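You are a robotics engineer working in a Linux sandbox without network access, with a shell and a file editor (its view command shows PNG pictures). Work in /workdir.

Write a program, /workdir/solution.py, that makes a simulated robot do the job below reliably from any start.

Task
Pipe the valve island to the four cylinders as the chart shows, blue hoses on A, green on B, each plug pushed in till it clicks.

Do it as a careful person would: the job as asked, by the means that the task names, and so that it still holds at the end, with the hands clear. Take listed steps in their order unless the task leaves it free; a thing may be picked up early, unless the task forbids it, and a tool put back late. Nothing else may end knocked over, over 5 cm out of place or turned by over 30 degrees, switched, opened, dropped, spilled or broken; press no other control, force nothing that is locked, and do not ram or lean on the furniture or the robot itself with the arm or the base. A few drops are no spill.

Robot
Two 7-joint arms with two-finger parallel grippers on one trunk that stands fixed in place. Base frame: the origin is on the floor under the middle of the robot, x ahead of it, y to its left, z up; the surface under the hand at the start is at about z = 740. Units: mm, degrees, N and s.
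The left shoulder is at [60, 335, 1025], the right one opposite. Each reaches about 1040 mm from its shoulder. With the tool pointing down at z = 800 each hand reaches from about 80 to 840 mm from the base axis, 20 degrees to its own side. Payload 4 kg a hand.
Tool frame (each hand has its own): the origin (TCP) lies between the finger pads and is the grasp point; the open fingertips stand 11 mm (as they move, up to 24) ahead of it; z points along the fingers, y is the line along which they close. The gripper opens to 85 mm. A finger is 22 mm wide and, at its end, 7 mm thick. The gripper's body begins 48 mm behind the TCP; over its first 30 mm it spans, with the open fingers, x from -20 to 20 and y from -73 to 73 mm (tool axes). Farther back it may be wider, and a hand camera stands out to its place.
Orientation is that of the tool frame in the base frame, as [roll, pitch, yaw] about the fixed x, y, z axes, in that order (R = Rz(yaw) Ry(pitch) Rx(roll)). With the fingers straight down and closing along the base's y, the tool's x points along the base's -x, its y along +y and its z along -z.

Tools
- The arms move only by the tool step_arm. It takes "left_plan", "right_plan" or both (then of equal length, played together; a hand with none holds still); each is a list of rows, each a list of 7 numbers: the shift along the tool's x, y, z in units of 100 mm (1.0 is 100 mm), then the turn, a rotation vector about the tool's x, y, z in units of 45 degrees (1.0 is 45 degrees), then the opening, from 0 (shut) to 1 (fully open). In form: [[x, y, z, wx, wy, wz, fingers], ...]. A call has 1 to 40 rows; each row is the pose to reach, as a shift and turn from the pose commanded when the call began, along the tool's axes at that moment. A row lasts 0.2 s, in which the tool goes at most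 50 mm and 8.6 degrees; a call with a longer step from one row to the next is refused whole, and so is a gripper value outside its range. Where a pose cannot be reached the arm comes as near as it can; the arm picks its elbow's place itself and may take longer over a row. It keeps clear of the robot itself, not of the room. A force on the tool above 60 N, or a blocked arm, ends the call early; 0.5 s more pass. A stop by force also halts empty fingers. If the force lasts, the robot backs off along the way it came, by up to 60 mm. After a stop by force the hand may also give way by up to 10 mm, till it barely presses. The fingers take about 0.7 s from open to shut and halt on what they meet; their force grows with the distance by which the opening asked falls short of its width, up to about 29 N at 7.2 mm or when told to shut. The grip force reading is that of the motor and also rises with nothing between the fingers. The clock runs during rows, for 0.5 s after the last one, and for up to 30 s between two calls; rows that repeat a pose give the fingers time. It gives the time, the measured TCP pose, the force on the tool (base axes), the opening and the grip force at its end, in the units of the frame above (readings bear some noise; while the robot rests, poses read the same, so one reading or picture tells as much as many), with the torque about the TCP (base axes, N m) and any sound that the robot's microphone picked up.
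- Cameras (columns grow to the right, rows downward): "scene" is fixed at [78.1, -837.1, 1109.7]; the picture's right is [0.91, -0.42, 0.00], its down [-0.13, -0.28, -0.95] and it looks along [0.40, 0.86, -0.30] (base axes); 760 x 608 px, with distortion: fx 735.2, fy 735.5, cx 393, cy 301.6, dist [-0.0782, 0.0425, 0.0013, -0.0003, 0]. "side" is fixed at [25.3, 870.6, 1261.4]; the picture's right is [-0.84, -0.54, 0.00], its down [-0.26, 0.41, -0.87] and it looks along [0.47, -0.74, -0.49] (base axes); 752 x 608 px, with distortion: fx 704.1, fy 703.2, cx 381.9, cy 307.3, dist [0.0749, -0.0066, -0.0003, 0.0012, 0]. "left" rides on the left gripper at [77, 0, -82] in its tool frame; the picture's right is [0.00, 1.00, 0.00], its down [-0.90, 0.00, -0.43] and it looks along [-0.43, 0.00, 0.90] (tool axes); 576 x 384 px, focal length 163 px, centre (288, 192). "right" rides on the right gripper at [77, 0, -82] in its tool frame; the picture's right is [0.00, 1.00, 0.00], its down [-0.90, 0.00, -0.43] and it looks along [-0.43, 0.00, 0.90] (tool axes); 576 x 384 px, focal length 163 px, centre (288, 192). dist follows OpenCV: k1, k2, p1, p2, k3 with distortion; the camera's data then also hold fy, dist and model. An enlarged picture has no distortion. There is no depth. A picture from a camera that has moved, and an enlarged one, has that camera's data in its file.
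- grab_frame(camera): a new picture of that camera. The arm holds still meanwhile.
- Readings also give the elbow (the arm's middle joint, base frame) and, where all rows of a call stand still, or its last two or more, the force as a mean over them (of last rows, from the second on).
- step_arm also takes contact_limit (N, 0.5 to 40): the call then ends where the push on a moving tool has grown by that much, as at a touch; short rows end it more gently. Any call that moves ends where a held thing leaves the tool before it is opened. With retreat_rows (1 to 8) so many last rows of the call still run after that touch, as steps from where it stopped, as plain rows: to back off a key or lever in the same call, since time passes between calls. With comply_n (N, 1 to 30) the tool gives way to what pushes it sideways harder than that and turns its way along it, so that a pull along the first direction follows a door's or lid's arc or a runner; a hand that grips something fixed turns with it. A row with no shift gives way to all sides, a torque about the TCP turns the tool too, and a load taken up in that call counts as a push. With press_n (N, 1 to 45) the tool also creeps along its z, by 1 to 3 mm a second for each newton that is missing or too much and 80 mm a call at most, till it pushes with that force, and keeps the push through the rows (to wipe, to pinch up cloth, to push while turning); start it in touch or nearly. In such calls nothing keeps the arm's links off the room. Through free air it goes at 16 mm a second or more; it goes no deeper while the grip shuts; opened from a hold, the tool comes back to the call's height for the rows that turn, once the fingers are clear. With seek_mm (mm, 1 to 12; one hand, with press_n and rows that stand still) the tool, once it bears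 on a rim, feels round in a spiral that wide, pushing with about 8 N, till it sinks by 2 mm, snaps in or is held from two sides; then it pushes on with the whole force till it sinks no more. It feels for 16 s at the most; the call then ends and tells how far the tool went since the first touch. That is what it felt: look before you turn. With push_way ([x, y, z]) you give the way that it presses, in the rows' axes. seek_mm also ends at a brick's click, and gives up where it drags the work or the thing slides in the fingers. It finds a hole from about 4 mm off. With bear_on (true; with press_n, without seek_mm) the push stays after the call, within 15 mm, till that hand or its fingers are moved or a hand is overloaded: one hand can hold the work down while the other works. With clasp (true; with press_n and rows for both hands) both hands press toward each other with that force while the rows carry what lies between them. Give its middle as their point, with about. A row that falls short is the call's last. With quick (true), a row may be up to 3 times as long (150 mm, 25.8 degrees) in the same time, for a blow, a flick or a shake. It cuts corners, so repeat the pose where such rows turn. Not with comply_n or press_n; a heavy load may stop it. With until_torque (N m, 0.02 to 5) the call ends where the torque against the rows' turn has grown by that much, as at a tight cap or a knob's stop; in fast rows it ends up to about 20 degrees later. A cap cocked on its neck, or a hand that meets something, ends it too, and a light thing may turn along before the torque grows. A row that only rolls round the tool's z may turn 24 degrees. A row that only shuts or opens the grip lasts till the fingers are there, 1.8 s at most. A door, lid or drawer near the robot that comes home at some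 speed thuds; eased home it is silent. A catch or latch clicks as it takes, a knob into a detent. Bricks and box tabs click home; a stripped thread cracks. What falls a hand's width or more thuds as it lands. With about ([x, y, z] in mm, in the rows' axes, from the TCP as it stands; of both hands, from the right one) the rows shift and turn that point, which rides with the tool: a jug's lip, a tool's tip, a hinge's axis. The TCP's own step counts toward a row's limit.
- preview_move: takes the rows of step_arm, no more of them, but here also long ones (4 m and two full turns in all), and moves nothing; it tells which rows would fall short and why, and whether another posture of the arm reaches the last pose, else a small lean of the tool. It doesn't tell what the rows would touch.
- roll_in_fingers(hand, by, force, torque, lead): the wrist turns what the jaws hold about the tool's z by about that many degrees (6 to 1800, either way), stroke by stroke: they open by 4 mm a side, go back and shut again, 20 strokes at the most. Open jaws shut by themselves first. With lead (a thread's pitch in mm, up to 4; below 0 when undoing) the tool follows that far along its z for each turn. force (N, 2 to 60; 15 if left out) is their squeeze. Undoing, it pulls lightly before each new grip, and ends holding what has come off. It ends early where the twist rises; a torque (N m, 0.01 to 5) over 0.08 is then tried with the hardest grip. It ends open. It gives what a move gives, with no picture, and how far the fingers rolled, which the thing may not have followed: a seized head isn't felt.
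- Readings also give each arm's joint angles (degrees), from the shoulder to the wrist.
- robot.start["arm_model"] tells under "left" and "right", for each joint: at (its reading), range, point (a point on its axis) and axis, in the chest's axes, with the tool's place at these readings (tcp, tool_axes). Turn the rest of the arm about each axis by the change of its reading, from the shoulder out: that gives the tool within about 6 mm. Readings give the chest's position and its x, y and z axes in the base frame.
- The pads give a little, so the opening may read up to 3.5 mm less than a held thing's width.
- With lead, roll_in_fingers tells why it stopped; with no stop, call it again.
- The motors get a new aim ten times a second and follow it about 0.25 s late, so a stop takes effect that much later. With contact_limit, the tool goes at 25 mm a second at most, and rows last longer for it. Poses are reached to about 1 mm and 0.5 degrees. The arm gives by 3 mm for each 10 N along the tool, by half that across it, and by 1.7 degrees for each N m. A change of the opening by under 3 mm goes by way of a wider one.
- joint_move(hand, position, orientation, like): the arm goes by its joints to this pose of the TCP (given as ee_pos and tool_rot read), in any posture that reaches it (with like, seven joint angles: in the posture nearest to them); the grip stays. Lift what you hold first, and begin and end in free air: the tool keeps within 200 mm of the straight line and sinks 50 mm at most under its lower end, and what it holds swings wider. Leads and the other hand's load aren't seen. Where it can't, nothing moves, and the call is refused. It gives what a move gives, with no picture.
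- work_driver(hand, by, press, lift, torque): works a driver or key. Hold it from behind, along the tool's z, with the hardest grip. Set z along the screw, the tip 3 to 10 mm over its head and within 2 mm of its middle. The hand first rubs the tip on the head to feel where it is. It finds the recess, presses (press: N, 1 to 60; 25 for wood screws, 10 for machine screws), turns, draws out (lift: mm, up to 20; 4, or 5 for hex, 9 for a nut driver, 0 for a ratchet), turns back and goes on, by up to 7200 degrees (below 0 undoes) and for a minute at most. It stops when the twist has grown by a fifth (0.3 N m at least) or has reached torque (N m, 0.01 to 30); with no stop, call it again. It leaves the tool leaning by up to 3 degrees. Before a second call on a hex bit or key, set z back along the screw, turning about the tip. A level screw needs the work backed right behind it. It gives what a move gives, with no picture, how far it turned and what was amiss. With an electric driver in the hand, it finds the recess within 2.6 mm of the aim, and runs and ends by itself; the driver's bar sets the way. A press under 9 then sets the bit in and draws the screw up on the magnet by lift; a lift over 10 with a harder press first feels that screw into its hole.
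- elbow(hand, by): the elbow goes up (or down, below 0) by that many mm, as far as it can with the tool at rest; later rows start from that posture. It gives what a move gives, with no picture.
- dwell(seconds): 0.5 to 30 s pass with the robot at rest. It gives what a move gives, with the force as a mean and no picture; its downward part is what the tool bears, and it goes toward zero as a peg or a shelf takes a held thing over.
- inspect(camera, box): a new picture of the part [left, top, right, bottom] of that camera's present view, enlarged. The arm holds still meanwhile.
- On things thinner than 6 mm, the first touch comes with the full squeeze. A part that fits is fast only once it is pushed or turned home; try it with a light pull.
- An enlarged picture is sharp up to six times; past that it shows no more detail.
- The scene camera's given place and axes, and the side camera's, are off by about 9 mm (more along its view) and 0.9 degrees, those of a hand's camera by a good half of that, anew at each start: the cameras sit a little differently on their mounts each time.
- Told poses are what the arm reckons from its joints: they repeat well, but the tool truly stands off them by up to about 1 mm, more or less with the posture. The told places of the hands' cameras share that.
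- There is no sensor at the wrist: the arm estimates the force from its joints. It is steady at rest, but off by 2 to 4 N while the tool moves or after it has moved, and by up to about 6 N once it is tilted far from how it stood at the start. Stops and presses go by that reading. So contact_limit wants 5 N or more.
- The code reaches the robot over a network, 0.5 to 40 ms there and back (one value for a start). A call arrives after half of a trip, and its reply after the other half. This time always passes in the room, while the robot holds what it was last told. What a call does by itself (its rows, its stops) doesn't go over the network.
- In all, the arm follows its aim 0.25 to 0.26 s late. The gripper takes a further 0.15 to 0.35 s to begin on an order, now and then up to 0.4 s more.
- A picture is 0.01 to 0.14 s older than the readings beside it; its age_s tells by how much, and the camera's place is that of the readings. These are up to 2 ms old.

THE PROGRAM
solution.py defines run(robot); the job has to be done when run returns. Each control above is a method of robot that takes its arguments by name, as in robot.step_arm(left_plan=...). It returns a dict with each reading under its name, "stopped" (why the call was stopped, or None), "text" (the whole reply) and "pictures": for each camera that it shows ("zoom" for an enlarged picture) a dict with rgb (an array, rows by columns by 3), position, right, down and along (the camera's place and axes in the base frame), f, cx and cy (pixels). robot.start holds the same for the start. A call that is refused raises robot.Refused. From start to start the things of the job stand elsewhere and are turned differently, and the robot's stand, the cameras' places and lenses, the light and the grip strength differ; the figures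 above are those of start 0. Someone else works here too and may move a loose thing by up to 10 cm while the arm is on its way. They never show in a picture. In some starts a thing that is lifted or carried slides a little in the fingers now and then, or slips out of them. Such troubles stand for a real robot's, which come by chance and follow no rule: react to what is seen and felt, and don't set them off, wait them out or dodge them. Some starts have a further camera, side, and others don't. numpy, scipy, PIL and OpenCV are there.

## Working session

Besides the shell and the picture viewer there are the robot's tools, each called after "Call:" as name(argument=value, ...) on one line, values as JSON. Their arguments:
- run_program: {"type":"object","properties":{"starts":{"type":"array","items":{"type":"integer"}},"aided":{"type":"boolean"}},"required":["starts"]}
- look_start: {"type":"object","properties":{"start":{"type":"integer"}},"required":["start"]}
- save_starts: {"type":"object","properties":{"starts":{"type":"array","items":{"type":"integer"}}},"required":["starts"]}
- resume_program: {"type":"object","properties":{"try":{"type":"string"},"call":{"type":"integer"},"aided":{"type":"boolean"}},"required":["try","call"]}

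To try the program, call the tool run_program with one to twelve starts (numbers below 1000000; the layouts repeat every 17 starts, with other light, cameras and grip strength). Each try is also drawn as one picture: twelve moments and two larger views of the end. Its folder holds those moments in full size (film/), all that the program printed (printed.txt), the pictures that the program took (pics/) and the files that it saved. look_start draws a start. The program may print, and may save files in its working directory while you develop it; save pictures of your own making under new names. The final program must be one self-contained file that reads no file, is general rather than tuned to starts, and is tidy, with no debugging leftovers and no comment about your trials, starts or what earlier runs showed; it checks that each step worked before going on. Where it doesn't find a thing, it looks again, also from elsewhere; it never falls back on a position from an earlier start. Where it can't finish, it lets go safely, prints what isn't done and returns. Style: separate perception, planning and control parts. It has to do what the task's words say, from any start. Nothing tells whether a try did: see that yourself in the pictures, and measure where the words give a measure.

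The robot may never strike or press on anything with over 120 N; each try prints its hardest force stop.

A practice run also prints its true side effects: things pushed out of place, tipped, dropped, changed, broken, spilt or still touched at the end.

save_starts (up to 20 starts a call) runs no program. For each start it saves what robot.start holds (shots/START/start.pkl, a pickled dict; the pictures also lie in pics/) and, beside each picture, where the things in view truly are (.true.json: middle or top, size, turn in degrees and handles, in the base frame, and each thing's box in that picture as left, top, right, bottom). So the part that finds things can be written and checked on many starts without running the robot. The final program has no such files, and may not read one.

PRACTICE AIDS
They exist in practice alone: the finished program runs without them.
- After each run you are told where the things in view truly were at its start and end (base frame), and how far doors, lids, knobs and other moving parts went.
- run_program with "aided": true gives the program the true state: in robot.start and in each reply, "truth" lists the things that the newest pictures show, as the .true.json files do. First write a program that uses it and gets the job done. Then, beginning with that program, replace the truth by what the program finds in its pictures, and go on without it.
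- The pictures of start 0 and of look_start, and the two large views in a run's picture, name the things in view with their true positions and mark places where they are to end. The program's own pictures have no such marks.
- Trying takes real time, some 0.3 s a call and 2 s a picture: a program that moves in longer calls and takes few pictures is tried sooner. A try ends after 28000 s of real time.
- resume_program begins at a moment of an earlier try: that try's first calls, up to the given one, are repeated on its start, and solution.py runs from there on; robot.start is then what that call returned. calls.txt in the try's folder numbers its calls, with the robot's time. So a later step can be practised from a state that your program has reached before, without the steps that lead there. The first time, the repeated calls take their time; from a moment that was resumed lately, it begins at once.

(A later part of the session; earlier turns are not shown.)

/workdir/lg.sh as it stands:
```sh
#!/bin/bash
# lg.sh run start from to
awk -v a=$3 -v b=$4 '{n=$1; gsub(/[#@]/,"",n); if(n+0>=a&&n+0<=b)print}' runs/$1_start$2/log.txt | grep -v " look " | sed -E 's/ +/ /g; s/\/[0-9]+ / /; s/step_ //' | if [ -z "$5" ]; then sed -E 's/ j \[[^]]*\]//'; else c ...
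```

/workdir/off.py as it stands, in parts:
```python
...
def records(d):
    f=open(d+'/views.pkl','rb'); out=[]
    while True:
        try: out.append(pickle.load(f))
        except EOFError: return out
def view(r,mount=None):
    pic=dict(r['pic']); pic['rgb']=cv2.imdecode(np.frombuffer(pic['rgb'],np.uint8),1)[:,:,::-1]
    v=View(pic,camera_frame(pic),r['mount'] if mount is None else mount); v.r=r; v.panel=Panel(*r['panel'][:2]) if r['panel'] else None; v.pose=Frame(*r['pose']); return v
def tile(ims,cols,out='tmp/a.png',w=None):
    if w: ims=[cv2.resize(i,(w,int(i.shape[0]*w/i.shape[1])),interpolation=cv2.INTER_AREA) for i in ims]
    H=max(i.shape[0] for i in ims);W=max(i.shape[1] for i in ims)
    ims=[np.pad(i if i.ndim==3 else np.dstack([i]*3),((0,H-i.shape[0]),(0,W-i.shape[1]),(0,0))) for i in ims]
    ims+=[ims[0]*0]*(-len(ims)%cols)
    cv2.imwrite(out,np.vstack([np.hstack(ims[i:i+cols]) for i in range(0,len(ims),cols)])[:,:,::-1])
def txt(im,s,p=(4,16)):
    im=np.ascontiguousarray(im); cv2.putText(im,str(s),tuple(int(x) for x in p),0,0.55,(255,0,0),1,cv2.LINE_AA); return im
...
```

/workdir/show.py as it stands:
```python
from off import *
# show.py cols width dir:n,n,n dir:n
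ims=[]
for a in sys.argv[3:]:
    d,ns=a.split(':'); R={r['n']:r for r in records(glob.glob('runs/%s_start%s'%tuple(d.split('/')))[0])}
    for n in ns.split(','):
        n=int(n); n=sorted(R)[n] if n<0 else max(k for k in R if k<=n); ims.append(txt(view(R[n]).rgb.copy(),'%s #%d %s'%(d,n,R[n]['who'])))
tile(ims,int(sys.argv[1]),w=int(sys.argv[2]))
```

Call:
run_program(starts=[81,82,72,79,73,75,78,74,70,80,84,77], aided=true)

```text
start 81: the program ran to its end; ended at 719 s after 518 calls; force stops 0; side effects: none; picture: runs/018_start81/film.png
truly, at the start (base frame, mm): blue air hose middle [420.0, 167.0, 743.0]; blue hose plug middle [402.0, 353.0, 747.0], turned 2.0 degrees; blue hose plug middle [414.0, -19.0, 747.0], turned 2.0 degrees; green air hose middle [501.0, 161.0, 743.0]; green hose plug middle [477.0, 346.0, 747.0], turned 4.0 degrees; green hose plug middle [502.0, -26.0, 747.0], turned 4.0 degrees; blue air hose middle [548.0, 166.0, 743.0]; blue hose plug middle [536.0, 352.0, 747.0], turned 0.0 degrees; blue hose plug middle [536.0, -20.0, 747.0], turned 0.0 degrees; green air hose middle [602.0, 164.0, 743.0]; green hose plug middle [584.0, 350.0, 747.0], turned 2.0 degrees; green hose plug middle [596.0, -22.0, 747.0], turned 2.0 degrees; blue air hose middle [433.0, -298.0, 743.0]; blue hose plug middle [437.0, -111.0, 747.0], turned -5.0 degrees; blue hose plug middle [405.0, -483.0, 747.0], turned -5.0 degrees; green air hose middle [566.0, -366.0, 745.0]
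truly, at the end (base frame, mm): blue air hose middle [526.0, 95.0, 775.0]; blue hose plug middle [625.0, 143.0, 786.0], turned -90.0 degrees; blue hose plug middle [626.0, 45.0, 786.0], turned 90.0 degrees; green air hose middle [527.0, 65.0, 771.0]; green hose plug middle [626.0, 113.0, 786.0], turned -90.0 degrees; green hose plug middle [626.0, 15.0, 786.0], turned 90.0 degrees; blue air hose middle [550.0, 107.0, 774.0]; blue hose plug middle [626.0, 230.0, 786.0], turned -90.0 degrees; blue hose plug middle [626.0, -15.0, 786.0], turned 90.0 degrees; green air hose middle [550.0, 78.0, 771.0]; green hose plug middle [626.0, 200.0, 786.0], turned -90.0 degrees; green hose plug middle [626.0, -45.0, 786.0], turned 89.0 degrees; blue air hose middle [527.0, -184.0, 774.0]; blue hose plug middle [626.0, -135.0, 786.0], turned -91.0 degrees; blue hose plug middle [626.0, -233.0, 786.0], turned 91.0 degrees; green air hose middle [528.0, -215.0, 766.0]

start 82: the program ran to its end; ended at 762 s after 548 calls; force stops 0; side effects: none; picture: runs/018_start82/film.png
truly, at the start (base frame, mm): blue air hose middle [461.0, 94.0, 743.0]; blue hose plug middle [452.0, 281.0, 747.0], turned -1.0 degrees; blue hose plug middle [446.0, -92.0, 747.0], turned 0.0 degrees; green air hose middle [538.0, 147.0, 743.0]; green hose plug middle [548.0, 334.0, 747.0], turned -7.0 degrees; green hose plug middle [504.0, -37.0, 747.0], turned -6.0 degrees; blue air hose middle [598.0, 172.0, 743.0]; blue hose plug middle [590.0, 359.0, 747.0], turned -1.0 degrees; blue hose plug middle [582.0, -14.0, 747.0], turned -1.0 degrees; green air hose middle [669.0, 151.0, 743.0]; green hose plug middle [685.0, 337.0, 747.0], turned -9.0 degrees; green hose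 plug middle [628.0, -32.0, 747.0], turned -9.0 degrees; blue air hose middle [517.0, -292.0, 743.0]; blue hose plug middle [499.0, -106.0, 747.0], turned 2.0 degrees; blue hose plug middle [511.0, -479.0, 747.0], turned 2.0 degrees; green air hose middle [474.0, -169.0, 748.0]
truly, at the end (base frame, mm): blue air hose middle [577.0, 95.0, 773.0]; blue hose plug middle [676.0, 143.0, 786.0], turned -90.0 degrees; blue hose plug middle [676.0, 45.0, 786.0], turned 90.0 degrees; green air hose middle [577.0, 66.0, 771.0]; green hose plug middle [676.0, 113.0, 786.0], turned -89.0 degrees; green hose plug middle [676.0, 15.0, 786.0], turned 90.0 degrees; blue air hose middle [600.0, 107.0, 774.0]; blue hose plug middle [676.0, 230.0, 786.0], turned -90.0 degrees; blue hose plug middle [676.0, -15.0, 786.0], turned 91.0 degrees; green air hose middle [599.0, 80.0, 771.0]; green hose plug middle [676.0, 200.0, 786.0], turned -90.0 degrees; green hose plug middle [676.0, -44.0, 786.0], turned 88.0 degrees; blue air hose middle [578.0, -184.0, 770.0]; blue hose plug middle [676.0, -135.0, 786.0], turned -91.0 degrees; blue hose plug middle [676.0, -233.0, 786.0], turned 90.0 degrees; green air hose middle [580.0, -213.0, 765.0]

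start 72: the program ran to its end; ended at 783 s after 544 calls; force stops 0; side effects: none; picture: runs/018_start72/film.png
truly, at the start (base frame, mm): blue air hose middle [394.0, 332.0, 743.0]; blue hose plug middle [399.0, 519.0, 747.0], turned -6.0 degrees; blue hose plug middle [366.0, 148.0, 747.0], turned -5.0 degrees; green air hose middle [348.0, 246.0, 743.0]; green hose plug middle [349.0, 430.0, 747.0], turned 1.0 degrees; green hose plug middle [297.0, 69.0, 747.0], turned -16.0 degrees; blue air hose middle [443.0, 249.0, 743.0]; blue hose plug middle [440.0, 435.0, 747.0], turned -3.0 degrees; blue hose plug middle [422.0, 63.0, 747.0], turned -3.0 degrees; green air hose middle [524.0, 275.0, 743.0]; green hose plug middle [523.0, 462.0, 747.0], turned -4.0 degrees; green hose plug middle [500.0, 90.0, 747.0], turned -4.0 degrees; blue air hose middle [384.0, -120.0, 743.0]; blue hose plug middle [376.0, 67.0, 747.0], turned -1.0 degrees; blue hose plug middle [368.0, -306.0, 747.0], turned -1.0 degrees; green air hose middle [500.0, -248.0, 745.0]
truly, at the end (base frame, mm): blue air hose middle [428.0, 196.0, 770.0]; blue hose plug middle [526.0, 243.0, 786.0], turned -92.0 degrees; blue hose plug middle [526.0, 145.0, 786.0], turned 90.0 degrees; green air hose middle [427.0, 166.0, 771.0]; green hose plug middle [526.0, 213.0, 786.0], turned -90.0 degrees; green hose plug middle [526.0, 115.0, 786.0], turned 90.0 degrees; blue air hose middle [450.0, 207.0, 773.0]; blue hose plug middle [526.0, 330.0, 786.0], turned -90.0 degrees; blue hose plug middle [526.0, 85.0, 786.0], turned 90.0 degrees; green air hose middle [450.0, 177.0, 771.0]; green hose plug middle [526.0, 300.0, 786.0], turned -89.0 degrees; green hose plug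 middle [526.0, 55.0, 786.0], turned 89.0 degrees; blue air hose middle [428.0, -85.0, 769.0]; blue hose plug middle [526.0, -35.0, 786.0], turned -90.0 degrees; blue hose plug middle [526.0, -133.0, 786.0], turned 91.0 degrees; green air hose middle [430.0, -114.0, 766.0]

start 79: the program ran to its end; ended at 908 s after 617 calls; force stops 0; side effects: none; picture: runs/018_start79/film.png
truly, at the start (base frame, mm): blue air hose middle [434.0, 324.0, 745.0]; blue hose plug middle [401.0, 509.0, 747.0], turned -1.0 degrees; blue hose plug middle [468.0, 139.0, 747.0], turned 15.0 degrees; green air hose middle [317.0, 277.0, 743.0]; green hose plug middle [265.0, 457.0, 747.0], turned 12.0 degrees; green hose plug middle [345.0, 93.0, 747.0], turned 12.0 degrees; blue air hose middle [390.0, 303.0, 743.0]; blue hose plug middle [363.0, 488.0, 747.0], turned 4.0 degrees; blue hose plug middle [392.0, 116.0, 747.0], turned 4.0 degrees; green air hose middle [452.0, 261.0, 743.0]; green hose plug middle [488.0, 444.0, 747.0], turned -24.0 degrees; green hose plug middle [430.0, 74.0, 747.0], turned 2.0 degrees; blue air hose middle [291.0, -177.0, 745.0]; blue hose plug middle [218.0, -11.0, 747.0], turned 28.0 degrees; blue hose plug middle [292.0, -358.0, 747.0], turned -6.0 degrees; green air hose middle [274.0, -83.0, 743.0]
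truly, at the end (base frame, mm): blue air hose middle [398.0, 207.0, 775.0]; blue hose plug middle [476.0, 330.0, 786.0], turned -89.0 degrees; blue hose plug middle [476.0, 85.0, 786.0], turned 92.0 degrees; green air hose middle [376.0, 166.0, 773.0]; green hose plug middle [476.0, 213.0, 786.0], turned -90.0 degrees; green hose plug middle [476.0, 115.0, 786.0], turned 91.0 degrees; blue air hose middle [379.0, 197.0, 765.0]; blue hose plug middle [476.0, 243.0, 786.0], turned -91.0 degrees; blue hose plug middle [476.0, 145.0, 786.0], turned 90.0 degrees; green air hose middle [400.0, 179.0, 773.0]; green hose plug middle [476.0, 300.0, 786.0], turned -88.0 degrees; green hose plug middle [476.0, 56.0, 786.0], turned 88.0 degrees; blue air hose middle [377.0, -84.0, 770.0]; blue hose plug middle [476.0, -35.0, 786.0], turned -91.0 degrees; blue hose plug middle [476.0, -133.0, 786.0], turned 90.0 degrees; green air hose middle [377.0, -113.0, 771.0]

start 73: the program ran to its end; ended at 838 s after 596 calls; force stops 0; side effects: none; picture: runs/018_start73/film.png
truly, at the start (base frame, mm): blue air hose middle [480.0, 157.0, 743.0]; blue hose plug middle [466.0, 344.0, 747.0], turned 1.0 degrees; blue hose plug middle [470.0, -29.0, 747.0], turned 1.0 degrees; green air hose middle [548.0, 218.0, 743.0]; green hose plug middle [557.0, 402.0, 747.0], turned 0.0 degrees; green hose plug middle [485.0, 46.0, 747.0], turned -21.0 degrees; blue air hose middle [589.0, 153.0, 745.0]; blue hose plug middle [548.0, 331.0, 747.0], turned 20.0 degrees; blue hose plug middle [567.0, -30.0, 747.0], turned -9.0 degrees; green air hose middle [660.0, 218.0, 743.0]; green hose plug middle [660.0, 405.0, 747.0], turned -4.0 degrees; green hose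 plug middle [636.0, 33.0, 747.0], turned -4.0 degrees; blue air hose middle [502.0, -224.0, 743.0]; blue hose plug middle [518.0, -38.0, 747.0], turned -9.0 degrees; blue hose plug middle [462.0, -407.0, 747.0], turned -9.0 degrees; green air hose middle [546.0, -290.0, 743.0]
truly, at the end (base frame, mm): blue air hose middle [577.0, 96.0, 771.0]; blue hose plug middle [676.0, 143.0, 786.0], turned -91.0 degrees; blue hose plug middle [676.0, 45.0, 786.0], turned 90.0 degrees; green air hose middle [577.0, 66.0, 769.0]; green hose plug middle [676.0, 113.0, 786.0], turned -91.0 degrees; green hose plug middle [676.0, 15.0, 786.0], turned 91.0 degrees; blue air hose middle [600.0, 107.0, 773.0]; blue hose plug middle [676.0, 230.0, 786.0], turned -90.0 degrees; blue hose plug middle [676.0, -15.0, 786.0], turned 91.0 degrees; green air hose middle [599.0, 77.0, 771.0]; green hose plug middle [675.0, 200.0, 786.0], turned -88.0 degrees; green hose plug middle [676.0, -45.0, 786.0], turned 89.0 degrees; blue air hose middle [577.0, -185.0, 768.0]; blue hose plug middle [675.0, -135.0, 786.0], turned -90.0 degrees; blue hose plug middle [676.0, -233.0, 786.0], turned 90.0 degrees; green air hose middle [578.0, -214.0, 765.0]

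start 75: the program ran to its end; ended at 1138 s after 776 calls; force stops 0; side effects: none; picture: runs/018_start75/film.png
truly, at the start (base frame, mm): blue air hose middle [539.0, 339.0, 743.0]; blue hose plug middle [536.0, 526.0, 747.0], turned -3.0 degrees; blue hose plug middle [519.0, 154.0, 747.0], turned -2.0 degrees; green air hose middle [505.0, 277.0, 743.0]; green hose plug middle [509.0, 464.0, 747.0], turned -5.0 degrees; green hose plug middle [477.0, 93.0, 747.0], turned -5.0 degrees; blue air hose middle [589.0, 249.0, 743.0]; blue hose plug middle [568.0, 435.0, 747.0], turned 3.0 degrees; blue hose plug middle [587.0, 62.0, 747.0], turned 3.0 degrees; green air hose middle [656.0, 301.0, 743.0]; green hose plug middle [652.0, 487.0, 747.0], turned -2.0 degrees; green hose plug middle [636.0, 115.0, 747.0], turned -2.0 degrees; blue air hose middle [504.0, -219.0, 743.0]; blue hose plug middle [488.0, -33.0, 747.0], turned 1.0 degrees; blue hose plug middle [496.0, -406.0, 747.0], turned 1.0 degrees; green air hose middle [595.0, -263.0, 743.0]
truly, at the end (base frame, mm): blue air hose middle [577.0, 193.0, 771.0]; blue hose plug middle [676.0, 243.0, 786.0], turned -91.0 degrees; blue hose plug middle [676.0, 145.0, 786.0], turned 90.0 degrees; green air hose middle [576.0, 167.0, 772.0]; green hose plug middle [676.0, 213.0, 786.0], turned -90.0 degrees; green hose plug middle [676.0, 115.0, 786.0], turned 90.0 degrees; blue air hose middle [600.0, 207.0, 774.0]; blue hose plug middle [676.0, 330.0, 786.0], turned -90.0 degrees; blue hose plug middle [676.0, 85.0, 786.0], turned 91.0 degrees; green air hose middle [600.0, 179.0, 771.0]; green hose plug middle [676.0, 300.0, 786.0], turned -90.0 degrees; green hose plug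 middle [676.0, 56.0, 786.0], turned 88.0 degrees; blue air hose middle [576.0, -84.0, 775.0]; blue hose plug middle [676.0, -35.0, 786.0], turned -90.0 degrees; blue hose plug middle [676.0, -133.0, 786.0], turned 90.0 degrees; green air hose middle [599.0, -126.0, 774.0]

start 78: the program ran to its end; ended at 810 s after 564 calls; force stops 0; side effects: none; picture: runs/018_start78/film.png
truly, at the start (base frame, mm): blue air hose middle [493.0, 183.0, 745.0]; blue hose plug middle [559.0, 358.0, 747.0], turned -34.0 degrees; blue hose plug middle [440.0, 3.0, 747.0], turned -10.0 degrees; green air hose middle [497.0, 248.0, 743.0]; green hose plug middle [449.0, 428.0, 747.0], turned 7.0 degrees; green hose plug middle [523.0, 64.0, 747.0], turned 10.0 degrees; blue air hose middle [575.0, 293.0, 743.0]; blue hose plug middle [557.0, 479.0, 747.0], turned 2.0 degrees; blue hose plug middle [569.0, 106.0, 747.0], turned 2.0 degrees; green air hose middle [673.0, 314.0, 743.0]; green hose plug middle [656.0, 501.0, 747.0], turned 2.0 degrees; green hose plug middle [667.0, 128.0, 747.0], turned 2.0 degrees; blue air hose middle [501.0, -124.0, 744.0]; blue hose plug middle [479.0, 61.0, 747.0], turned 3.0 degrees; blue hose plug middle [500.0, -311.0, 747.0], turned 3.0 degrees; green air hose middle [515.0, -198.0, 743.0]
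truly, at the end (base frame, mm): blue air hose middle [576.0, 196.0, 775.0]; blue hose plug middle [675.0, 244.0, 786.0], turned -92.0 degrees; blue hose plug middle [676.0, 145.0, 786.0], turned 90.0 degrees; green air hose middle [575.0, 167.0, 776.0]; green hose plug middle [675.0, 213.0, 786.0], turned -91.0 degrees; green hose plug middle [675.0, 115.0, 786.0], turned 90.0 degrees; blue air hose middle [599.0, 208.0, 772.0]; blue hose plug middle [675.0, 330.0, 786.0], turned -91.0 degrees; blue hose plug middle [675.0, 85.0, 786.0], turned 89.0 degrees; green air hose middle [597.0, 177.0, 774.0]; green hose plug middle [676.0, 300.0, 786.0], turned -94.0 degrees; green hose plug middle [676.0, 55.0, 786.0], turned 91.0 degrees; blue air hose middle [577.0, -85.0, 769.0]; blue hose plug middle [676.0, -35.0, 786.0], turned -91.0 degrees; blue hose plug middle [676.0, -133.0, 786.0], turned 91.0 degrees; green air hose middle [577.0, -114.0, 771.0]

start 74: the program ran to its end; ended at 905 s after 622 calls; force stops 0; side effects: none; picture: runs/018_start74/film.png
truly, at the start (base frame, mm): blue air hose middle [284.0, 124.0, 743.0]; blue hose plug middle [270.0, 311.0, 747.0], turned 1.0 degrees; blue hose plug middle [274.0, -62.0, 747.0], turned 1.0 degrees; green air hose middle [342.0, 132.0, 743.0]; green hose plug middle [312.0, 316.0, 747.0], turned 6.0 degrees; green hose plug middle [348.0, -55.0, 747.0], turned 6.0 degrees; blue air hose middle [396.0, 123.0, 743.0]; blue hose plug middle [384.0, 310.0, 747.0], turned 0.0 degrees; blue hose plug middle [384.0, -63.0, 747.0], turned 0.0 degrees; green air hose middle [461.0, 115.0, 743.0]; green hose plug middle [443.0, 301.0, 747.0], turned 2.0 degrees; green hose plug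 middle [454.0, -72.0, 747.0], turned 2.0 degrees; blue air hose middle [309.0, -368.0, 745.0]; blue hose plug middle [361.0, -190.0, 747.0], turned -34.0 degrees; blue hose plug middle [283.0, -555.0, 747.0], turned -1.0 degrees; green air hose middle [305.0, -309.0, 745.0]
truly, at the end (base frame, mm): blue air hose middle [377.0, 44.0, 771.0]; blue hose plug middle [476.0, 93.0, 786.0], turned -89.0 degrees; blue hose plug middle [476.0, -5.0, 786.0], turned 91.0 degrees; green air hose middle [377.0, 16.0, 769.0]; green hose plug middle [476.0, 63.0, 786.0], turned -90.0 degrees; green hose plug middle [476.0, -35.0, 786.0], turned 91.0 degrees; blue air hose middle [400.0, 56.0, 773.0]; blue hose plug middle [476.0, 180.0, 786.0], turned -90.0 degrees; blue hose plug middle [476.0, -65.0, 786.0], turned 91.0 degrees; green air hose middle [401.0, 28.0, 770.0]; green hose plug middle [476.0, 150.0, 786.0], turned -89.0 degrees; green hose plug middle [476.0, -95.0, 786.0], turned 89.0 degrees; blue air hose middle [377.0, -233.0, 771.0]; blue hose plug middle [476.0, -185.0, 786.0], turned -91.0 degrees; blue hose plug middle [476.0, -283.0, 786.0], turned 90.0 degrees; green air hose middle [399.0, -277.0, 773.0]

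start 70: the program ran to its end; ended at 778 s after 564 calls; force stops 0; side effects: none; picture: runs/018_start70/film.png
truly, at the start (base frame, mm): blue air hose middle [450.0, 245.0, 743.0]; blue hose plug middle [420.0, 429.0, 747.0], turned 6.0 degrees; blue hose plug middle [456.0, 58.0, 747.0], turned 6.0 degrees; green air hose middle [408.0, 125.0, 743.0]; green hose plug middle [396.0, 311.0, 747.0], turned 0.0 degrees; green hose plug middle [395.0, -62.0, 747.0], turned 0.0 degrees; blue air hose middle [616.0, 267.0, 743.0]; blue hose plug middle [596.0, 453.0, 747.0], turned 0.0 degrees; blue hose plug middle [626.0, 79.0, 747.0], turned 7.0 degrees; green air hose middle [603.0, 229.0, 745.0]; green hose plug middle [669.0, 405.0, 747.0], turned -34.0 degrees; green hose plug middle [571.0, 45.0, 747.0], turned 6.0 degrees; blue air hose middle [426.0, -137.0, 745.0]; blue hose plug middle [385.0, 46.0, 747.0], turned 11.0 degrees; blue hose plug middle [448.0, -323.0, 747.0], turned 12.0 degrees; green air hose middle [495.0, -259.0, 743.0]
truly, at the end (base frame, mm): blue air hose middle [527.0, 146.0, 771.0]; blue hose plug middle [626.0, 194.0, 786.0], turned -92.0 degrees; blue hose plug middle [626.0, 95.0, 786.0], turned 90.0 degrees; green air hose middle [527.0, 117.0, 773.0]; green hose plug middle [626.0, 163.0, 786.0], turned -91.0 degrees; green hose plug middle [626.0, 65.0, 786.0], turned 90.0 degrees; blue air hose middle [550.0, 157.0, 772.0]; blue hose plug middle [625.0, 280.0, 786.0], turned -90.0 degrees; blue hose plug middle [626.0, 35.0, 786.0], turned 90.0 degrees; green air hose middle [549.0, 127.0, 774.0]; green hose plug middle [625.0, 250.0, 786.0], turned -89.0 degrees; green hose plug middle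 [626.0, 5.0, 786.0], turned 90.0 degrees; blue air hose middle [529.0, -134.0, 770.0]; blue hose plug middle [626.0, -85.0, 786.0], turned -91.0 degrees; blue hose plug middle [626.0, -183.0, 786.0], turned 91.0 degrees; green air hose middle [528.0, -163.0, 768.0]

start 80: the program ran to its end; ended at 873 s after 588 calls; force stops 0; side effects: none; picture: runs/018_start80/film.png
truly, at the start (base frame, mm): blue air hose middle [423.0, 202.0, 743.0]; blue hose plug middle [400.0, 387.0, 747.0], turned 3.0 degrees; blue hose plug middle [422.0, 15.0, 747.0], turned 3.0 degrees; green air hose middle [616.0, 164.0, 743.0]; green hose plug middle [596.0, 350.0, 747.0], turned -1.0 degrees; green hose plug middle [617.0, -23.0, 747.0], turned 1.0 degrees; blue air hose middle [520.0, 255.0, 743.0]; blue hose plug middle [521.0, 442.0, 747.0], turned -4.0 degrees; blue hose plug middle [495.0, 70.0, 747.0], turned -4.0 degrees; green air hose middle [624.0, 243.0, 745.0]; green hose plug middle [619.0, 429.0, 747.0], turned -1.0 degrees; green hose plug middle [594.0, 60.0, 747.0], turned -8.0 degrees; blue air hose middle [457.0, -232.0, 743.0]; blue hose plug middle [433.0, -46.0, 747.0], turned 4.0 degrees; blue hose plug middle [457.0, -419.0, 747.0], turned 4.0 degrees; green air hose middle [528.0, -249.0, 743.0]
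truly, at the end (base frame, mm): blue air hose middle [527.0, 191.0, 773.0]; blue hose plug middle [626.0, 243.0, 786.0], turned -90.0 degrees; blue hose plug middle [626.0, 145.0, 786.0], turned 90.0 degrees; green air hose middle [528.0, 177.0, 773.0]; green hose plug middle [626.0, 213.0, 786.0], turned -90.0 degrees; green hose plug middle [626.0, 115.0, 786.0], turned 90.0 degrees; blue air hose middle [551.0, 200.0, 771.0]; blue hose plug middle [626.0, 330.0, 786.0], turned -89.0 degrees; blue hose plug middle [626.0, 85.0, 786.0], turned 90.0 degrees; green air hose middle [548.0, 183.0, 774.0]; green hose plug middle [626.0, 300.0, 786.0], turned -89.0 degrees; green hose plug middle [626.0, 56.0, 786.0], turned 87.0 degrees; blue air hose middle [527.0, -83.0, 773.0]; blue hose plug middle [626.0, -35.0, 786.0], turned -91.0 degrees; blue hose plug middle [626.0, -133.0, 786.0], turned 89.0 degrees; green air hose middle [528.0, -114.0, 769.0]

start 84: the program ran to its end; ended at 843 s after 588 calls; force stops 0; side effects: none; picture: runs/018_start84/film.png
truly, at the start (base frame, mm): blue air hose middle [374.0, 238.0, 743.0]; blue hose plug middle [387.0, 424.0, 747.0], turned -8.0 degrees; blue hose plug middle [338.0, 54.0, 747.0], turned -8.0 degrees; green air hose middle [572.0, 360.0, 747.0]; green hose plug middle [562.0, 546.0, 747.0], turned 5.0 degrees; green hose plug middle [540.0, 177.0, 748.0], turned -2.0 degrees; blue air hose middle [512.0, 327.0, 743.0]; blue hose plug middle [512.0, 514.0, 747.0], turned -4.0 degrees; blue hose plug middle [488.0, 142.0, 747.0], turned -4.0 degrees; green air hose middle [567.0, 259.0, 743.0]; green hose plug middle [543.0, 443.0, 747.0], turned -3.0 degrees; green hose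 plug middle [565.0, 73.0, 747.0], turned -1.0 degrees; blue air hose middle [383.0, -197.0, 743.0]; blue hose plug middle [345.0, -14.0, 747.0], turned 8.0 degrees; blue hose plug middle [398.0, -384.0, 747.0], turned 8.0 degrees; green air hose middle [427.0, -173.0, 743.0]
truly, at the end (base frame, mm): blue air hose middle [476.0, 195.0, 775.0]; blue hose plug middle [576.0, 243.0, 786.0], turned -90.0 degrees; blue hose plug middle [576.0, 145.0, 786.0], turned 90.0 degrees; green air hose middle [481.0, 163.0, 765.0]; green hose plug middle [576.0, 213.0, 786.0], turned -91.0 degrees; green hose plug middle [575.0, 115.0, 786.0], turned 82.0 degrees; blue air hose middle [498.0, 208.0, 776.0]; blue hose plug middle [575.0, 330.0, 786.0], turned -90.0 degrees; blue hose plug middle [576.0, 85.0, 786.0], turned 90.0 degrees; green air hose middle [501.0, 181.0, 772.0]; green hose plug middle [576.0, 299.0, 786.0], turned -88.0 degrees; green hose plug middle [576.0, 56.0, 786.0], turned 88.0 degrees; blue air hose middle [477.0, -83.0, 774.0]; blue hose plug middle [576.0, -35.0, 786.0], turned -91.0 degrees; blue hose plug middle [576.0, -133.0, 786.0], turned 89.0 degrees; green air hose middle [477.0, -112.0, 771.0]

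start 77: the program ran to its end; ended at 1014 s after 688 calls; force stops 0; side effects: none; picture: runs/018_start77/film.png
truly, at the start (base frame, mm): blue air hose middle [444.0, 383.0, 743.0]; blue hose plug middle [450.0, 569.0, 747.0], turned 1.0 degrees; blue hose plug middle [411.0, 200.0, 747.0], turned -1.0 degrees; green air hose middle [466.0, 312.0, 745.0]; green hose plug middle [412.0, 485.0, 747.0], turned 22.0 degrees; green hose plug middle [443.0, 134.0, 747.0], turned -14.0 degrees; blue air hose middle [574.0, 372.0, 747.0]; blue hose plug middle [566.0, 560.0, 747.0], turned -1.0 degrees; blue hose plug middle [568.0, 184.0, 747.0], turned 7.0 degrees; green air hose middle [553.0, 313.0, 743.0]; green hose plug middle [536.0, 499.0, 747.0], turned -5.0 degrees; green hose plug middle [565.0, 125.0, 747.0], turned 8.0 degrees; blue air hose middle [458.0, -202.0, 743.0]; blue hose plug middle [427.0, -18.0, 747.0], turned 6.0 degrees; blue hose plug middle [466.0, -389.0, 747.0], turned 6.0 degrees; green air hose middle [389.0, -127.0, 743.0]
truly, at the end (base frame, mm): blue air hose middle [477.0, 244.0, 773.0]; blue hose plug middle [576.0, 293.0, 786.0], turned -90.0 degrees; blue hose plug middle [576.0, 195.0, 786.0], turned 91.0 degrees; green air hose middle [478.0, 219.0, 772.0]; green hose plug middle [576.0, 263.0, 786.0], turned -90.0 degrees; green hose plug middle [576.0, 165.0, 786.0], turned 91.0 degrees; blue air hose middle [501.0, 256.0, 771.0]; blue hose plug middle [576.0, 380.0, 786.0], turned 89.0 degrees; blue hose plug middle [576.0, 135.0, 786.0], turned -90.0 degrees; green air hose middle [500.0, 230.0, 772.0]; green hose plug middle [576.0, 350.0, 786.0], turned -89.0 degrees; green hose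 plug middle [576.0, 105.0, 786.0], turned 89.0 degrees; blue air hose middle [478.0, -33.0, 769.0]; blue hose plug middle [576.0, 16.0, 786.0], turned -92.0 degrees; blue hose plug middle [576.0, -83.0, 786.0], turned 90.0 degrees; green air hose middle [477.0, -63.0, 771.0]
```

```bash
cd /workdir && python3 sum.py 018; cat runs/018_*/printed.txt | head; cat > t15.py <<'E'
from off import *
ims=[]
for d in sorted(glob.glob('runs/%s_*'%sys.argv[1])):
    v=view(records(d)[-1]); ims.append(txt(v.rgb[60:330].copy(),d[5:]))
tile(ims,3)
E
python3 t15.py 018
```

```text
018_start70 t778 shiftT@83 7 [i24] 1 [r10] 6 [i12] 0 4 2 [i12] 5 3 [r-15] 9 [i24] 15 8 [i36] 14 11 13 10 12 OK6
018_start72 t783 [r15] 7 [i6] 1 6 [i12] 0 no-choose_start@174 4 [i30] 2 5 3 shiftT@308 [i36] 9 15 [i-12r-10] 8 14 [i6p-8] 11 13 10 12 OK6
018_start73 t838 7 [i6] 1 no-examine@122 no-plan_shift@129 6 0 shiftT@203 5 3 J#268 4 2 shiftT@358 [r-15] 9 15 [i24p-8] 8 [i24] 14 [i-24] 11 13 10 12 OK6
018_start74 t905 [r20] 7 [i18] 1 [i6] 6 0 5 3 4 2 no-examine@298 [r25] 8 [i18] 14 9 shiftT@409 15 shiftT@453 [r-15] 11 13 [i-12] shiftT@527 shiftT@545 10 12 OK6
018_start75 t1138 [r10] 7 [i12] 1 6 [i-24] no-push_home@185 FAIL0@208 [i12p8] 0 [i6] 4 no-take@295 shiftF@295 [i6] shiftT@308 shiftT@329 2 5 3 9 shiftT@468 shiftT@495 shiftT@522 [i6] shiftT@547 15 11 shiftT@620 [p-6] 13 8 [i30] 14 10 12 OK6
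018_start77 t1014 shiftT@83 shiftF@98 shiftF@104 shiftF@110 shiftT@131 6 no-take@174 shiftF@174 [p-7] shiftT@189 0 no-examine@221 no-plan_shift@233 no-examine@239 shiftT@251 7 no-take@295 shiftF@295 [p-8] shiftT@311 1 5 3 [i18] 4 2 [r-15] 9 15 8 [i36] 14 10 12 11 13 OK6
018_start78 t810 shiftT@83 6 [i18] 0 [p-6] 7 [i30] 1 4 2 5 3 [r-15] 9 15 8 14 10 shiftT@461 12 11 13 OK6
018_start79 t908 7 [i6r-15] 1 shiftT@140 [r10p-8] 6 [i18] STOP#193 0 shiftT@219 shiftT@240 4 2 5 3 9 [i24] 15 8 14 10 12 11 no-free_ends@545 shiftT@566 13 OK6
018_start80 t873 [i-6r15] 7 [r-20p-6] shiftT@116 1 shiftT@167 [r10] 5 3 6 0 4 2 [i-12r-15] 9 shiftT@379 15 [p-8] 8 [i6r10] 14 [i6] 11 13 10 12 OK6
018_start81 t719 [r15] 7 [i18] 1 [i12] 6 0 5 3 4 2 9 [r15] 15 [i18] 8 14 [p-8] 11 13 10 12 OK6
018_start82 t762 7 [i6] 1 [i30] 6 [i6] 0 no-take@187 shiftF@187 shiftT@199 5 3 4 2 [r-25] 9 15 8 [r10] 14 11 13 10 12 OK6
018_start84 t843 [r25] 7 shiftT@109 1 shiftT@156 [i24r15p-8] 5 shiftT@207 3 [i12] 6 0 4 2 8 [i30] 14 9 15 11 13 10 12 OK6
```

View /workdir/tmp/a.png

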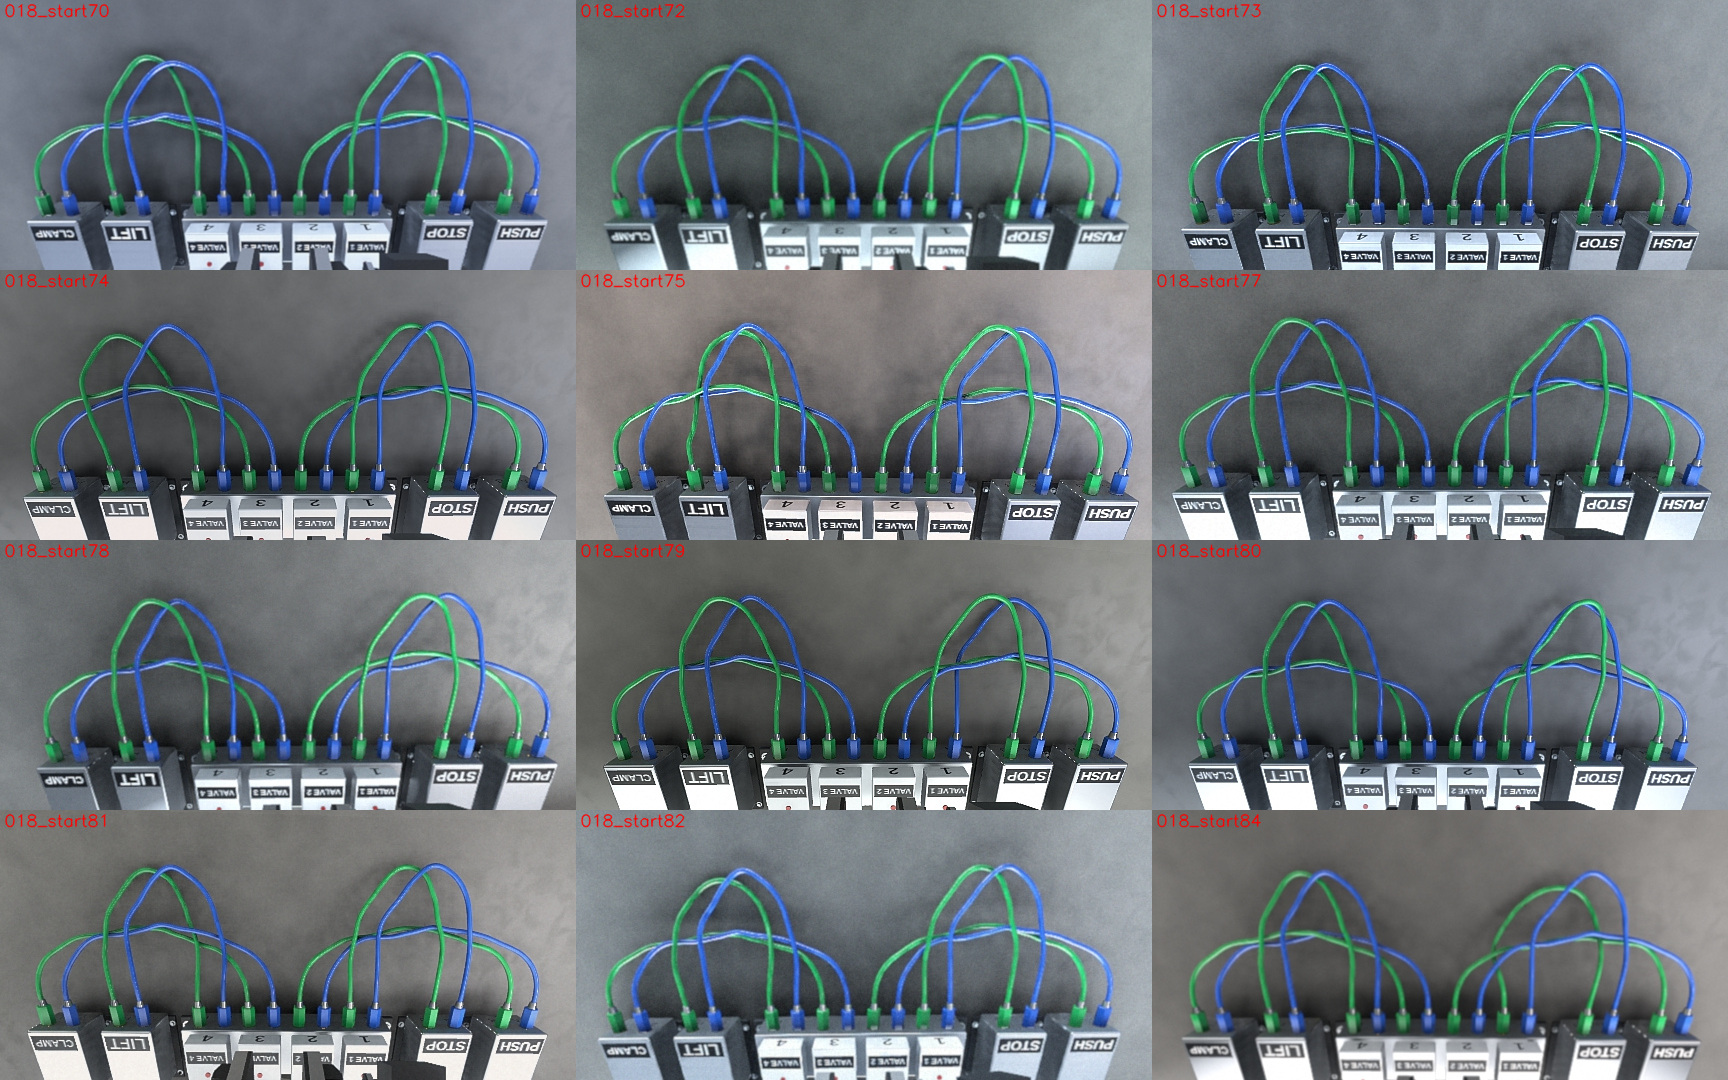

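```bash
cd /workdir; ./lg.sh 018 79 186 200; echo; ./lg.sh 018 75 168 212 | cut -c1-150; echo; python3 t12.py '018_*' | tail -14; grep -c "look read_chart" runs/018_*/log.txt | tr '\n' ' '; grep "@.* check_ports" runs/018_start84/log.txt
```

```text
@186 take_plug b<-2.3 0.0 18.4 h180.0 p0.0> 
 #187 l t279 [307.3 370.5 831.2] [-180 0 -89] F [-0.9 2.4 -0.5] g 14.00 
 #188 l t282 [440.8 328.6 804.9] [-180 0 -180] F [ 1.7 2.8 -2.1] g 13.30 
 #189 l t284 [443.4 329.4 804.4] [-180 0 180] F [ 1. 1.7 -2. ] g 13.30 
@190 line_up (b<-2.7 0.4 18.2 h-179.8 p-0.6>,<-0.2 290.1 45.8 h-0.1 p-0.0>) (b<-2.3 0.0 18.4 h180.0 p0.0>,0)
 #191 l t285 [453.8 329.8 804.5] [ 180 -1 -180] F [-0.1 3.7 -1.4] g 13.30 
 #192 l t287 [458.4 327.8 805.3] [-180 -1 180] F [-9.8 1.4 0.3] g 13.30 
 #193 l t290 [472.5 329.3 803.4] [180 -2 180] F [-1.3 0.8 -0.3] g 13.30 snap stopped in row 2 (left hand): it sank and bears again, or is held from two sides
@193 enter True 
 #194 l t292 [472.8 329.4 803.3] [180 -2 180] F [-1.5 3. 0.7] g 13.30 stopped in row 5 (left hand): CONTACT
 #195 l t293 [472.4 329.3 802.9] [-180 -1 -180] F [ 7.3 2.7 -1.9] g 13.30 
 #196 l t294 [472.4 329.3 803. ] [-180 -2 -180] F [ 2.9 3. -0.7] g 13.30 
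@196 push_home True 
 #197 l t295 [470.2 329.2 803.1] [ 180 -2 -180] F [-0.2 2.3 -0.4] g 19.90 
 #198 l t299 [474.2 328.9 901.2] [180 -2 180] F [ 1.1 1.7 -0.2] g 19.90 
@198 seat True 0
 #200 l t301 [ 400.9 261.3 1079.1] [-180 0 180] F [-0.8 4. 0. ] g 20.60 

 #168 l t235 [565.6 391.6 764.8] [ 180 0 -109] F [ 0.5 -1.2 0.9] g 14.80 
 #170 l t236 [565.5 391.8 764.8] [ 180 0 -109] F [ 0.3 -0.5 0.5] g 21.20 
 #171 l t237 [567.6 398.7 764.9] [ 180 0 -109] F [0.5 0. 0.4] g 21.20 
 #172 l t238 [567.6 398.6 765. ] [-180 0 -109] F [0.9 0.2 0.6] g 13.20 
@173 take_plug b<-7.0 0.0 18.7 h180.0 p0.0> 
 #174 l t242 [567.4 398. 831.2] [-180 0 -109] F [ 1. -0.7 -0.6] g 13.20 
 #175 l t245 [638. 329.8 804.9] [ 180 0 -180] F [ 0.3 -1.1 0.8] g 13.20 
 #176 l t246 [638.5 329.1 804.5] [-180 0 180] F [0.1 0.4 0.1] g 13.20 
@177 line_up (b<-7.6 -0.4 18.4 h178.6 p-0.5>,<-0.2 290.1 45.7 h-0.1 p-0.0>) (b<-7.0 0.0 18.7 h180.0 p0.0>,0)
 #178 l t248 [649.4 331.1 804.4] [180 -1 178] F [-0.1 -0.5 0.7] g 13.20 
 #179 l t249 [656.9 330.4 804.5] [-180 0 178] F [-5. 1.6 1.4] g 13.20 
@179 enter True 
 #180 l t250 [657.3 330.4 804. ] [-180 -1 178] F [ 0.8 0.1 -0.2] g 13.20 stopped in row 5 (left hand): CONTACT
 #181 l t252 [653.4 329.7 804.9] [-180 0 178] F [ 0.3 0.9 -0.5] g 13.20 
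 #182 l t254 [658.2 329.9 804.6] [-180 -1 178] F [-1.4 -0.5 0.3] g 13.20 stopped in row 8 (left hand): CONTACT
 #183 l t255 [653. 329.7 805.1] [180 0 178] F [0.3 1.1 0.4] g 13.20 
 #184 l t258 [668.1 329.4 798.2] [180 -2 178] F [-24.5 1.4 -2.3] g 13.20 
 #185 l t260 [665.4 329.8 804.8] [180 0 178] F [-0.4 -0.4 -0.4] g 13.20 
@185 push_home False 
 #186 l t261 [638.4 329.6 804.2] [-180 -1 178] F [ 0.6 0.7 -0.2] g 13.20 
 #187 l t262 [638.8 330.2 805. ] [180 0 179] F [ 0.3 0.8 -0.1] g 13.20 
@188 line_up (b<-7.3 -0.6 18.5 h179.3 p0.0>,<-0.3 290.0 45.7 h-0.1 p-0.0>) (b<-7.6 -0.4 18.4 h178.6 p-0.5>,0)
 #189 l t264 [649.7 330.1 803.9] [-180 0 179] F [1.3 0.2 0.6] g 13.20 
 #190 l t265 [658.7 330.3 804.5] [180 0 179] F [-0.1 0.5 0. ] g 13.20 
@190 enter True 
 #191 l t268 [667.7 329.8 804.6] [180 -1 179] F [-0.5 -0.1 0.3] g 13.20 stopped in row 8 (left hand): CONTACT
 #192 l t269 [663.8 330.1 804.9] [180 0 179] F [ 0.8 -0.3 -0.5] g 13.20 
 #193 l t272 [673.9 329.8 798.6] [180 -1 179] F [-1.5 -0.2 0.5] g 13.20 stopped in row 11 (left hand): CONTACT
 #194 l t273 [669.4 329.6 798.7] [180 -1 179] F [ 0.2 -0.4 0. ] g 13.20 
 #195 l t275 [673.9 330.6 798. ] [-180 -2 179] F [-2.2 -0.7 1.5] g 13.20 stopped in row 9 (left hand): CONTACT
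 #196 l t276 [669.4 329.8 798.9] [180 -1 179] F [ 0.5 1. -0.2] g 13.20 
@196 push_home False 
 #197 l t278 [639.1 331.1 804.4] [-180 0 179] F [-0.4 -0.4 -0.8] g 13.20 
 #198 l t280 [638.6 329.9 804.3] [180 0 179] F [1.1 0. 0.5] g 13.20 
@199 line_up (b<-6.7 -0.4 18.9 h-179.7 p0.9>,<-0.2 290.1 45.8 h-0.1 p-0.0>) (b<-7.3 -0.6 18.5 h179.3 p0.0>,0)
 #200 l t281 [650. 329.8 804.7] [ 180 1 -180] F [ 0.5 -0.1 -0.5] g 13.20 
 #201 l t282 [659.4 330.1 805.6] [-180 1 -180] F [-0.2 0.3 0.7] g 13.20 
@201 enter True 
 #202 l t285 [674. 329.3 805.2] [ 180 1 -180] F [-0.4 0.2 -0.1] g 13.20 stopped in row 11 (left hand): CONTACT
 #203 l t286 [669.7 330.4 805.9] [ 180 1 -180] F [ 0.9 0.2 -1.1] g 13.20 
 #204 l t288 [674.2 329.8 806.3] [-180 1 -180] F [-1.3 0.2 0.4] g 13.20 stopped in row 7 (left hand): CONTACT
 #205 l t290 [669.7 330.2 806.4] [-180 1 -180] F [0.2 0.8 0. ] g 13.20 
 #206 l t292 [674.2 329.7 805.8] [-180 1 180] F [-1.4 -0.8 0.2] g 13.20 stopped in row 9 (left hand): CONTACT
 #207 l t293 [670.4 330.6 806.1] [-180 1 -180] F [ 1.3 0.1 -0.2] g 13.20 
@207 push_home False 
 #208 l t295 [638.8 329.4 805.5] [180 1 180] F [0.2 0.5 1.1] g 13.20 
@208 seat False 0
@208 plan_shift Shift(b<-123.5 342.4 6.5 h71.0 p-0.0> r8 -> <-95.8 331.0 9.0 h71.0 p0.0>) 
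 #209 l t302 [589.6 370.9 787.1] [ 180 0 -109] F [ 1.4 0.9 -0.7] g 13.20 
 #210 l t303 [590.2 371.9 769.8] [-180 0 -109] F [1.3 2.9 5.5] g 13.20 
 #211 l t306 [590.2 372.4 771.1] [ 180 0 -109] F [0.1 0.4 1.4] g 30.00 
 #212 l t311 [590. 370.8 896.8] [ 180 0 -109] F [ 0.8 0.7 -0.2] g 30.00 

runs/018_start70/log.txt:1 runs/018_start72/log.txt:1 runs/018_start73/log.txt:1 runs/018_start74/log.txt:1 runs/018_start75/log.txt:1 runs/018_start77/log.txt:1 runs/018_start78/log.txt:1 runs/018_start79/log.txt:1 runs/018_start80/log.txt:1 runs/018_start81/log.txt:1 runs/018_start82/log.txt:1 runs/018_start84/log.txt:1 @344 check_ports 0:1.57 1:0.72 2:0.57 3:0.86 4:1.17 5:1.79 6:0.62 7:0.51 
@569 check_ports 8:0.93 9:0.84 10:0.92 11:0.69 12:0.18 13:0.34 14:0.42 15:0.03 
@577 check_ports 0:1.62 1:0.82 2:0.54 3:0.74 4:1.11 5:1.69 6:0.60 7:0.60 
```

```bash
cd /workdir && python3 show.py 3 600 018/75:169,173,177,188,199,215; ./lg.sh 018 75 160 167;  ./lg.sh 018 75 230 250 | cut -c1-150
```

```text
 #160 l t225 [554.3 359.5 816.9] [ 180 0 -109] F [ 0.5 -0.3 -0.6] g 20.80 
 #161 l t227 [554.4 358.6 781.9] [ 180 0 -109] F [0. 0. 0.] g 20.80 
 #162 l t228 [554.1 360.2 764.8] [-180 0 -109] F [ 0.1 -0.2 1.7] g 20.80 
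 #163 l t230 [562.1 381.9 765.2] [ 180 0 -109] F [-0.1 0. 0.3] g 20.80 
 #164 l t231 [562.1 381.9 765.5] [ 180 0 -109] F [0.8 0.2 0.6] g 15.20 
@164 take True (15.20,[ 0.2 -0.2 -0.6],in -24,roll 0 pitch -0)
 #166 l t232 [561.8 381.9 764.4] [ 180 0 -109] F [ 0. -0.7 -0.5] g 21.20 
 #167 l t233 [565.5 391.8 764.6] [ 180 0 -109] F [ 0.6 -0.6 -0.5] g 21.20 
 #230 l t327 [582.2 373. 862.1] [-180 0 -113] F [ 0. 1.5 -0.8] g 20.80 
@231 examine (b<-102.4 332.2 9.2 h65.9 p7.6>,#228) 
 #233 l t329 [582.9 371.6 817.9] [ 180 8 -114] F [ 0.5 -0.2 0.1] g 20.80 
 #234 l t330 [585.4 375.6 784.2] [ 180 8 -114] F [-0.1 1.1 0.8] g 20.80 
 #235 l t332 [585.4 378. 767. ] [ 180 8 -114] F [ 0.6 0.2 -0.3] g 20.80 
 #236 l t333 [581.6 367.7 767.3] [-180 8 -114] F [-0.3 2.2 0.6] g 20.80 
 #237 l t334 [581.6 367.6 767.3] [ 180 8 -114] F [-0.2 1.9 0.1] g 15.20 
@237 take True (15.20,[-0.8 -0.4 -0.2],in 12,roll 0 pitch 8)
@238 take_plug b<-1.9 -0.0 18.3 h180.0 p0.0> 
 #239 l t337 [577.8 359. 831.4] [ 180 8 -114] F [0.2 1.3 0.5] g 15.20 
 #240 l t340 [641.7 330.1 804.1] [-180 0 180] F [0.2 0.2 0.9] g 15.20 
 #241 l t342 [643.3 329.5 805.1] [-180 0 180] F [-0.5 0.4 -0.2] g 15.20 
@242 line_up (b<-1.7 -0.0 18.3 h179.3 p-0.2>,<-0.3 290.3 45.7 h-0.1 p-0.0>) (b<-1.9 -0.0 18.3 h180.0 p0.0>,0)
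 #243 l t343 [655.1 330.2 803.4] [-180 0 179] F [0.3 0.4 0.8] g 15.20 
 #244 l t344 [664.1 330.1 805.1] [180 0 179] F [-3.8 0.3 1. ] g 15.20 
@244 enter True 
 #245 l t347 [672.1 329.9 805. ] [180 -1 179] F [-1.3 0.2 0.3] g 15.20 snap stopped in row 8 (left hand): CONTACT
 #246 l t348 [671.3 330.1 804.5] [180 0 179] F [ 7.9 0.8 -1.9] g 15.20 
 #247 l t349 [671.4 330.1 804.6] [180 0 179] F [ 3.6 1.1 -1. ] g 15.20 
@247 push_home True 
 #248 l t350 [671.4 330.1 804.6] [180 0 179] F [-0.7 0.8 0. ] g 20.00 
 #249 l t355 [669.9 328.7 900.6] [180 0 179] F [0.6 0.6 0.3] g 19.60 
@249 seat True 0
```

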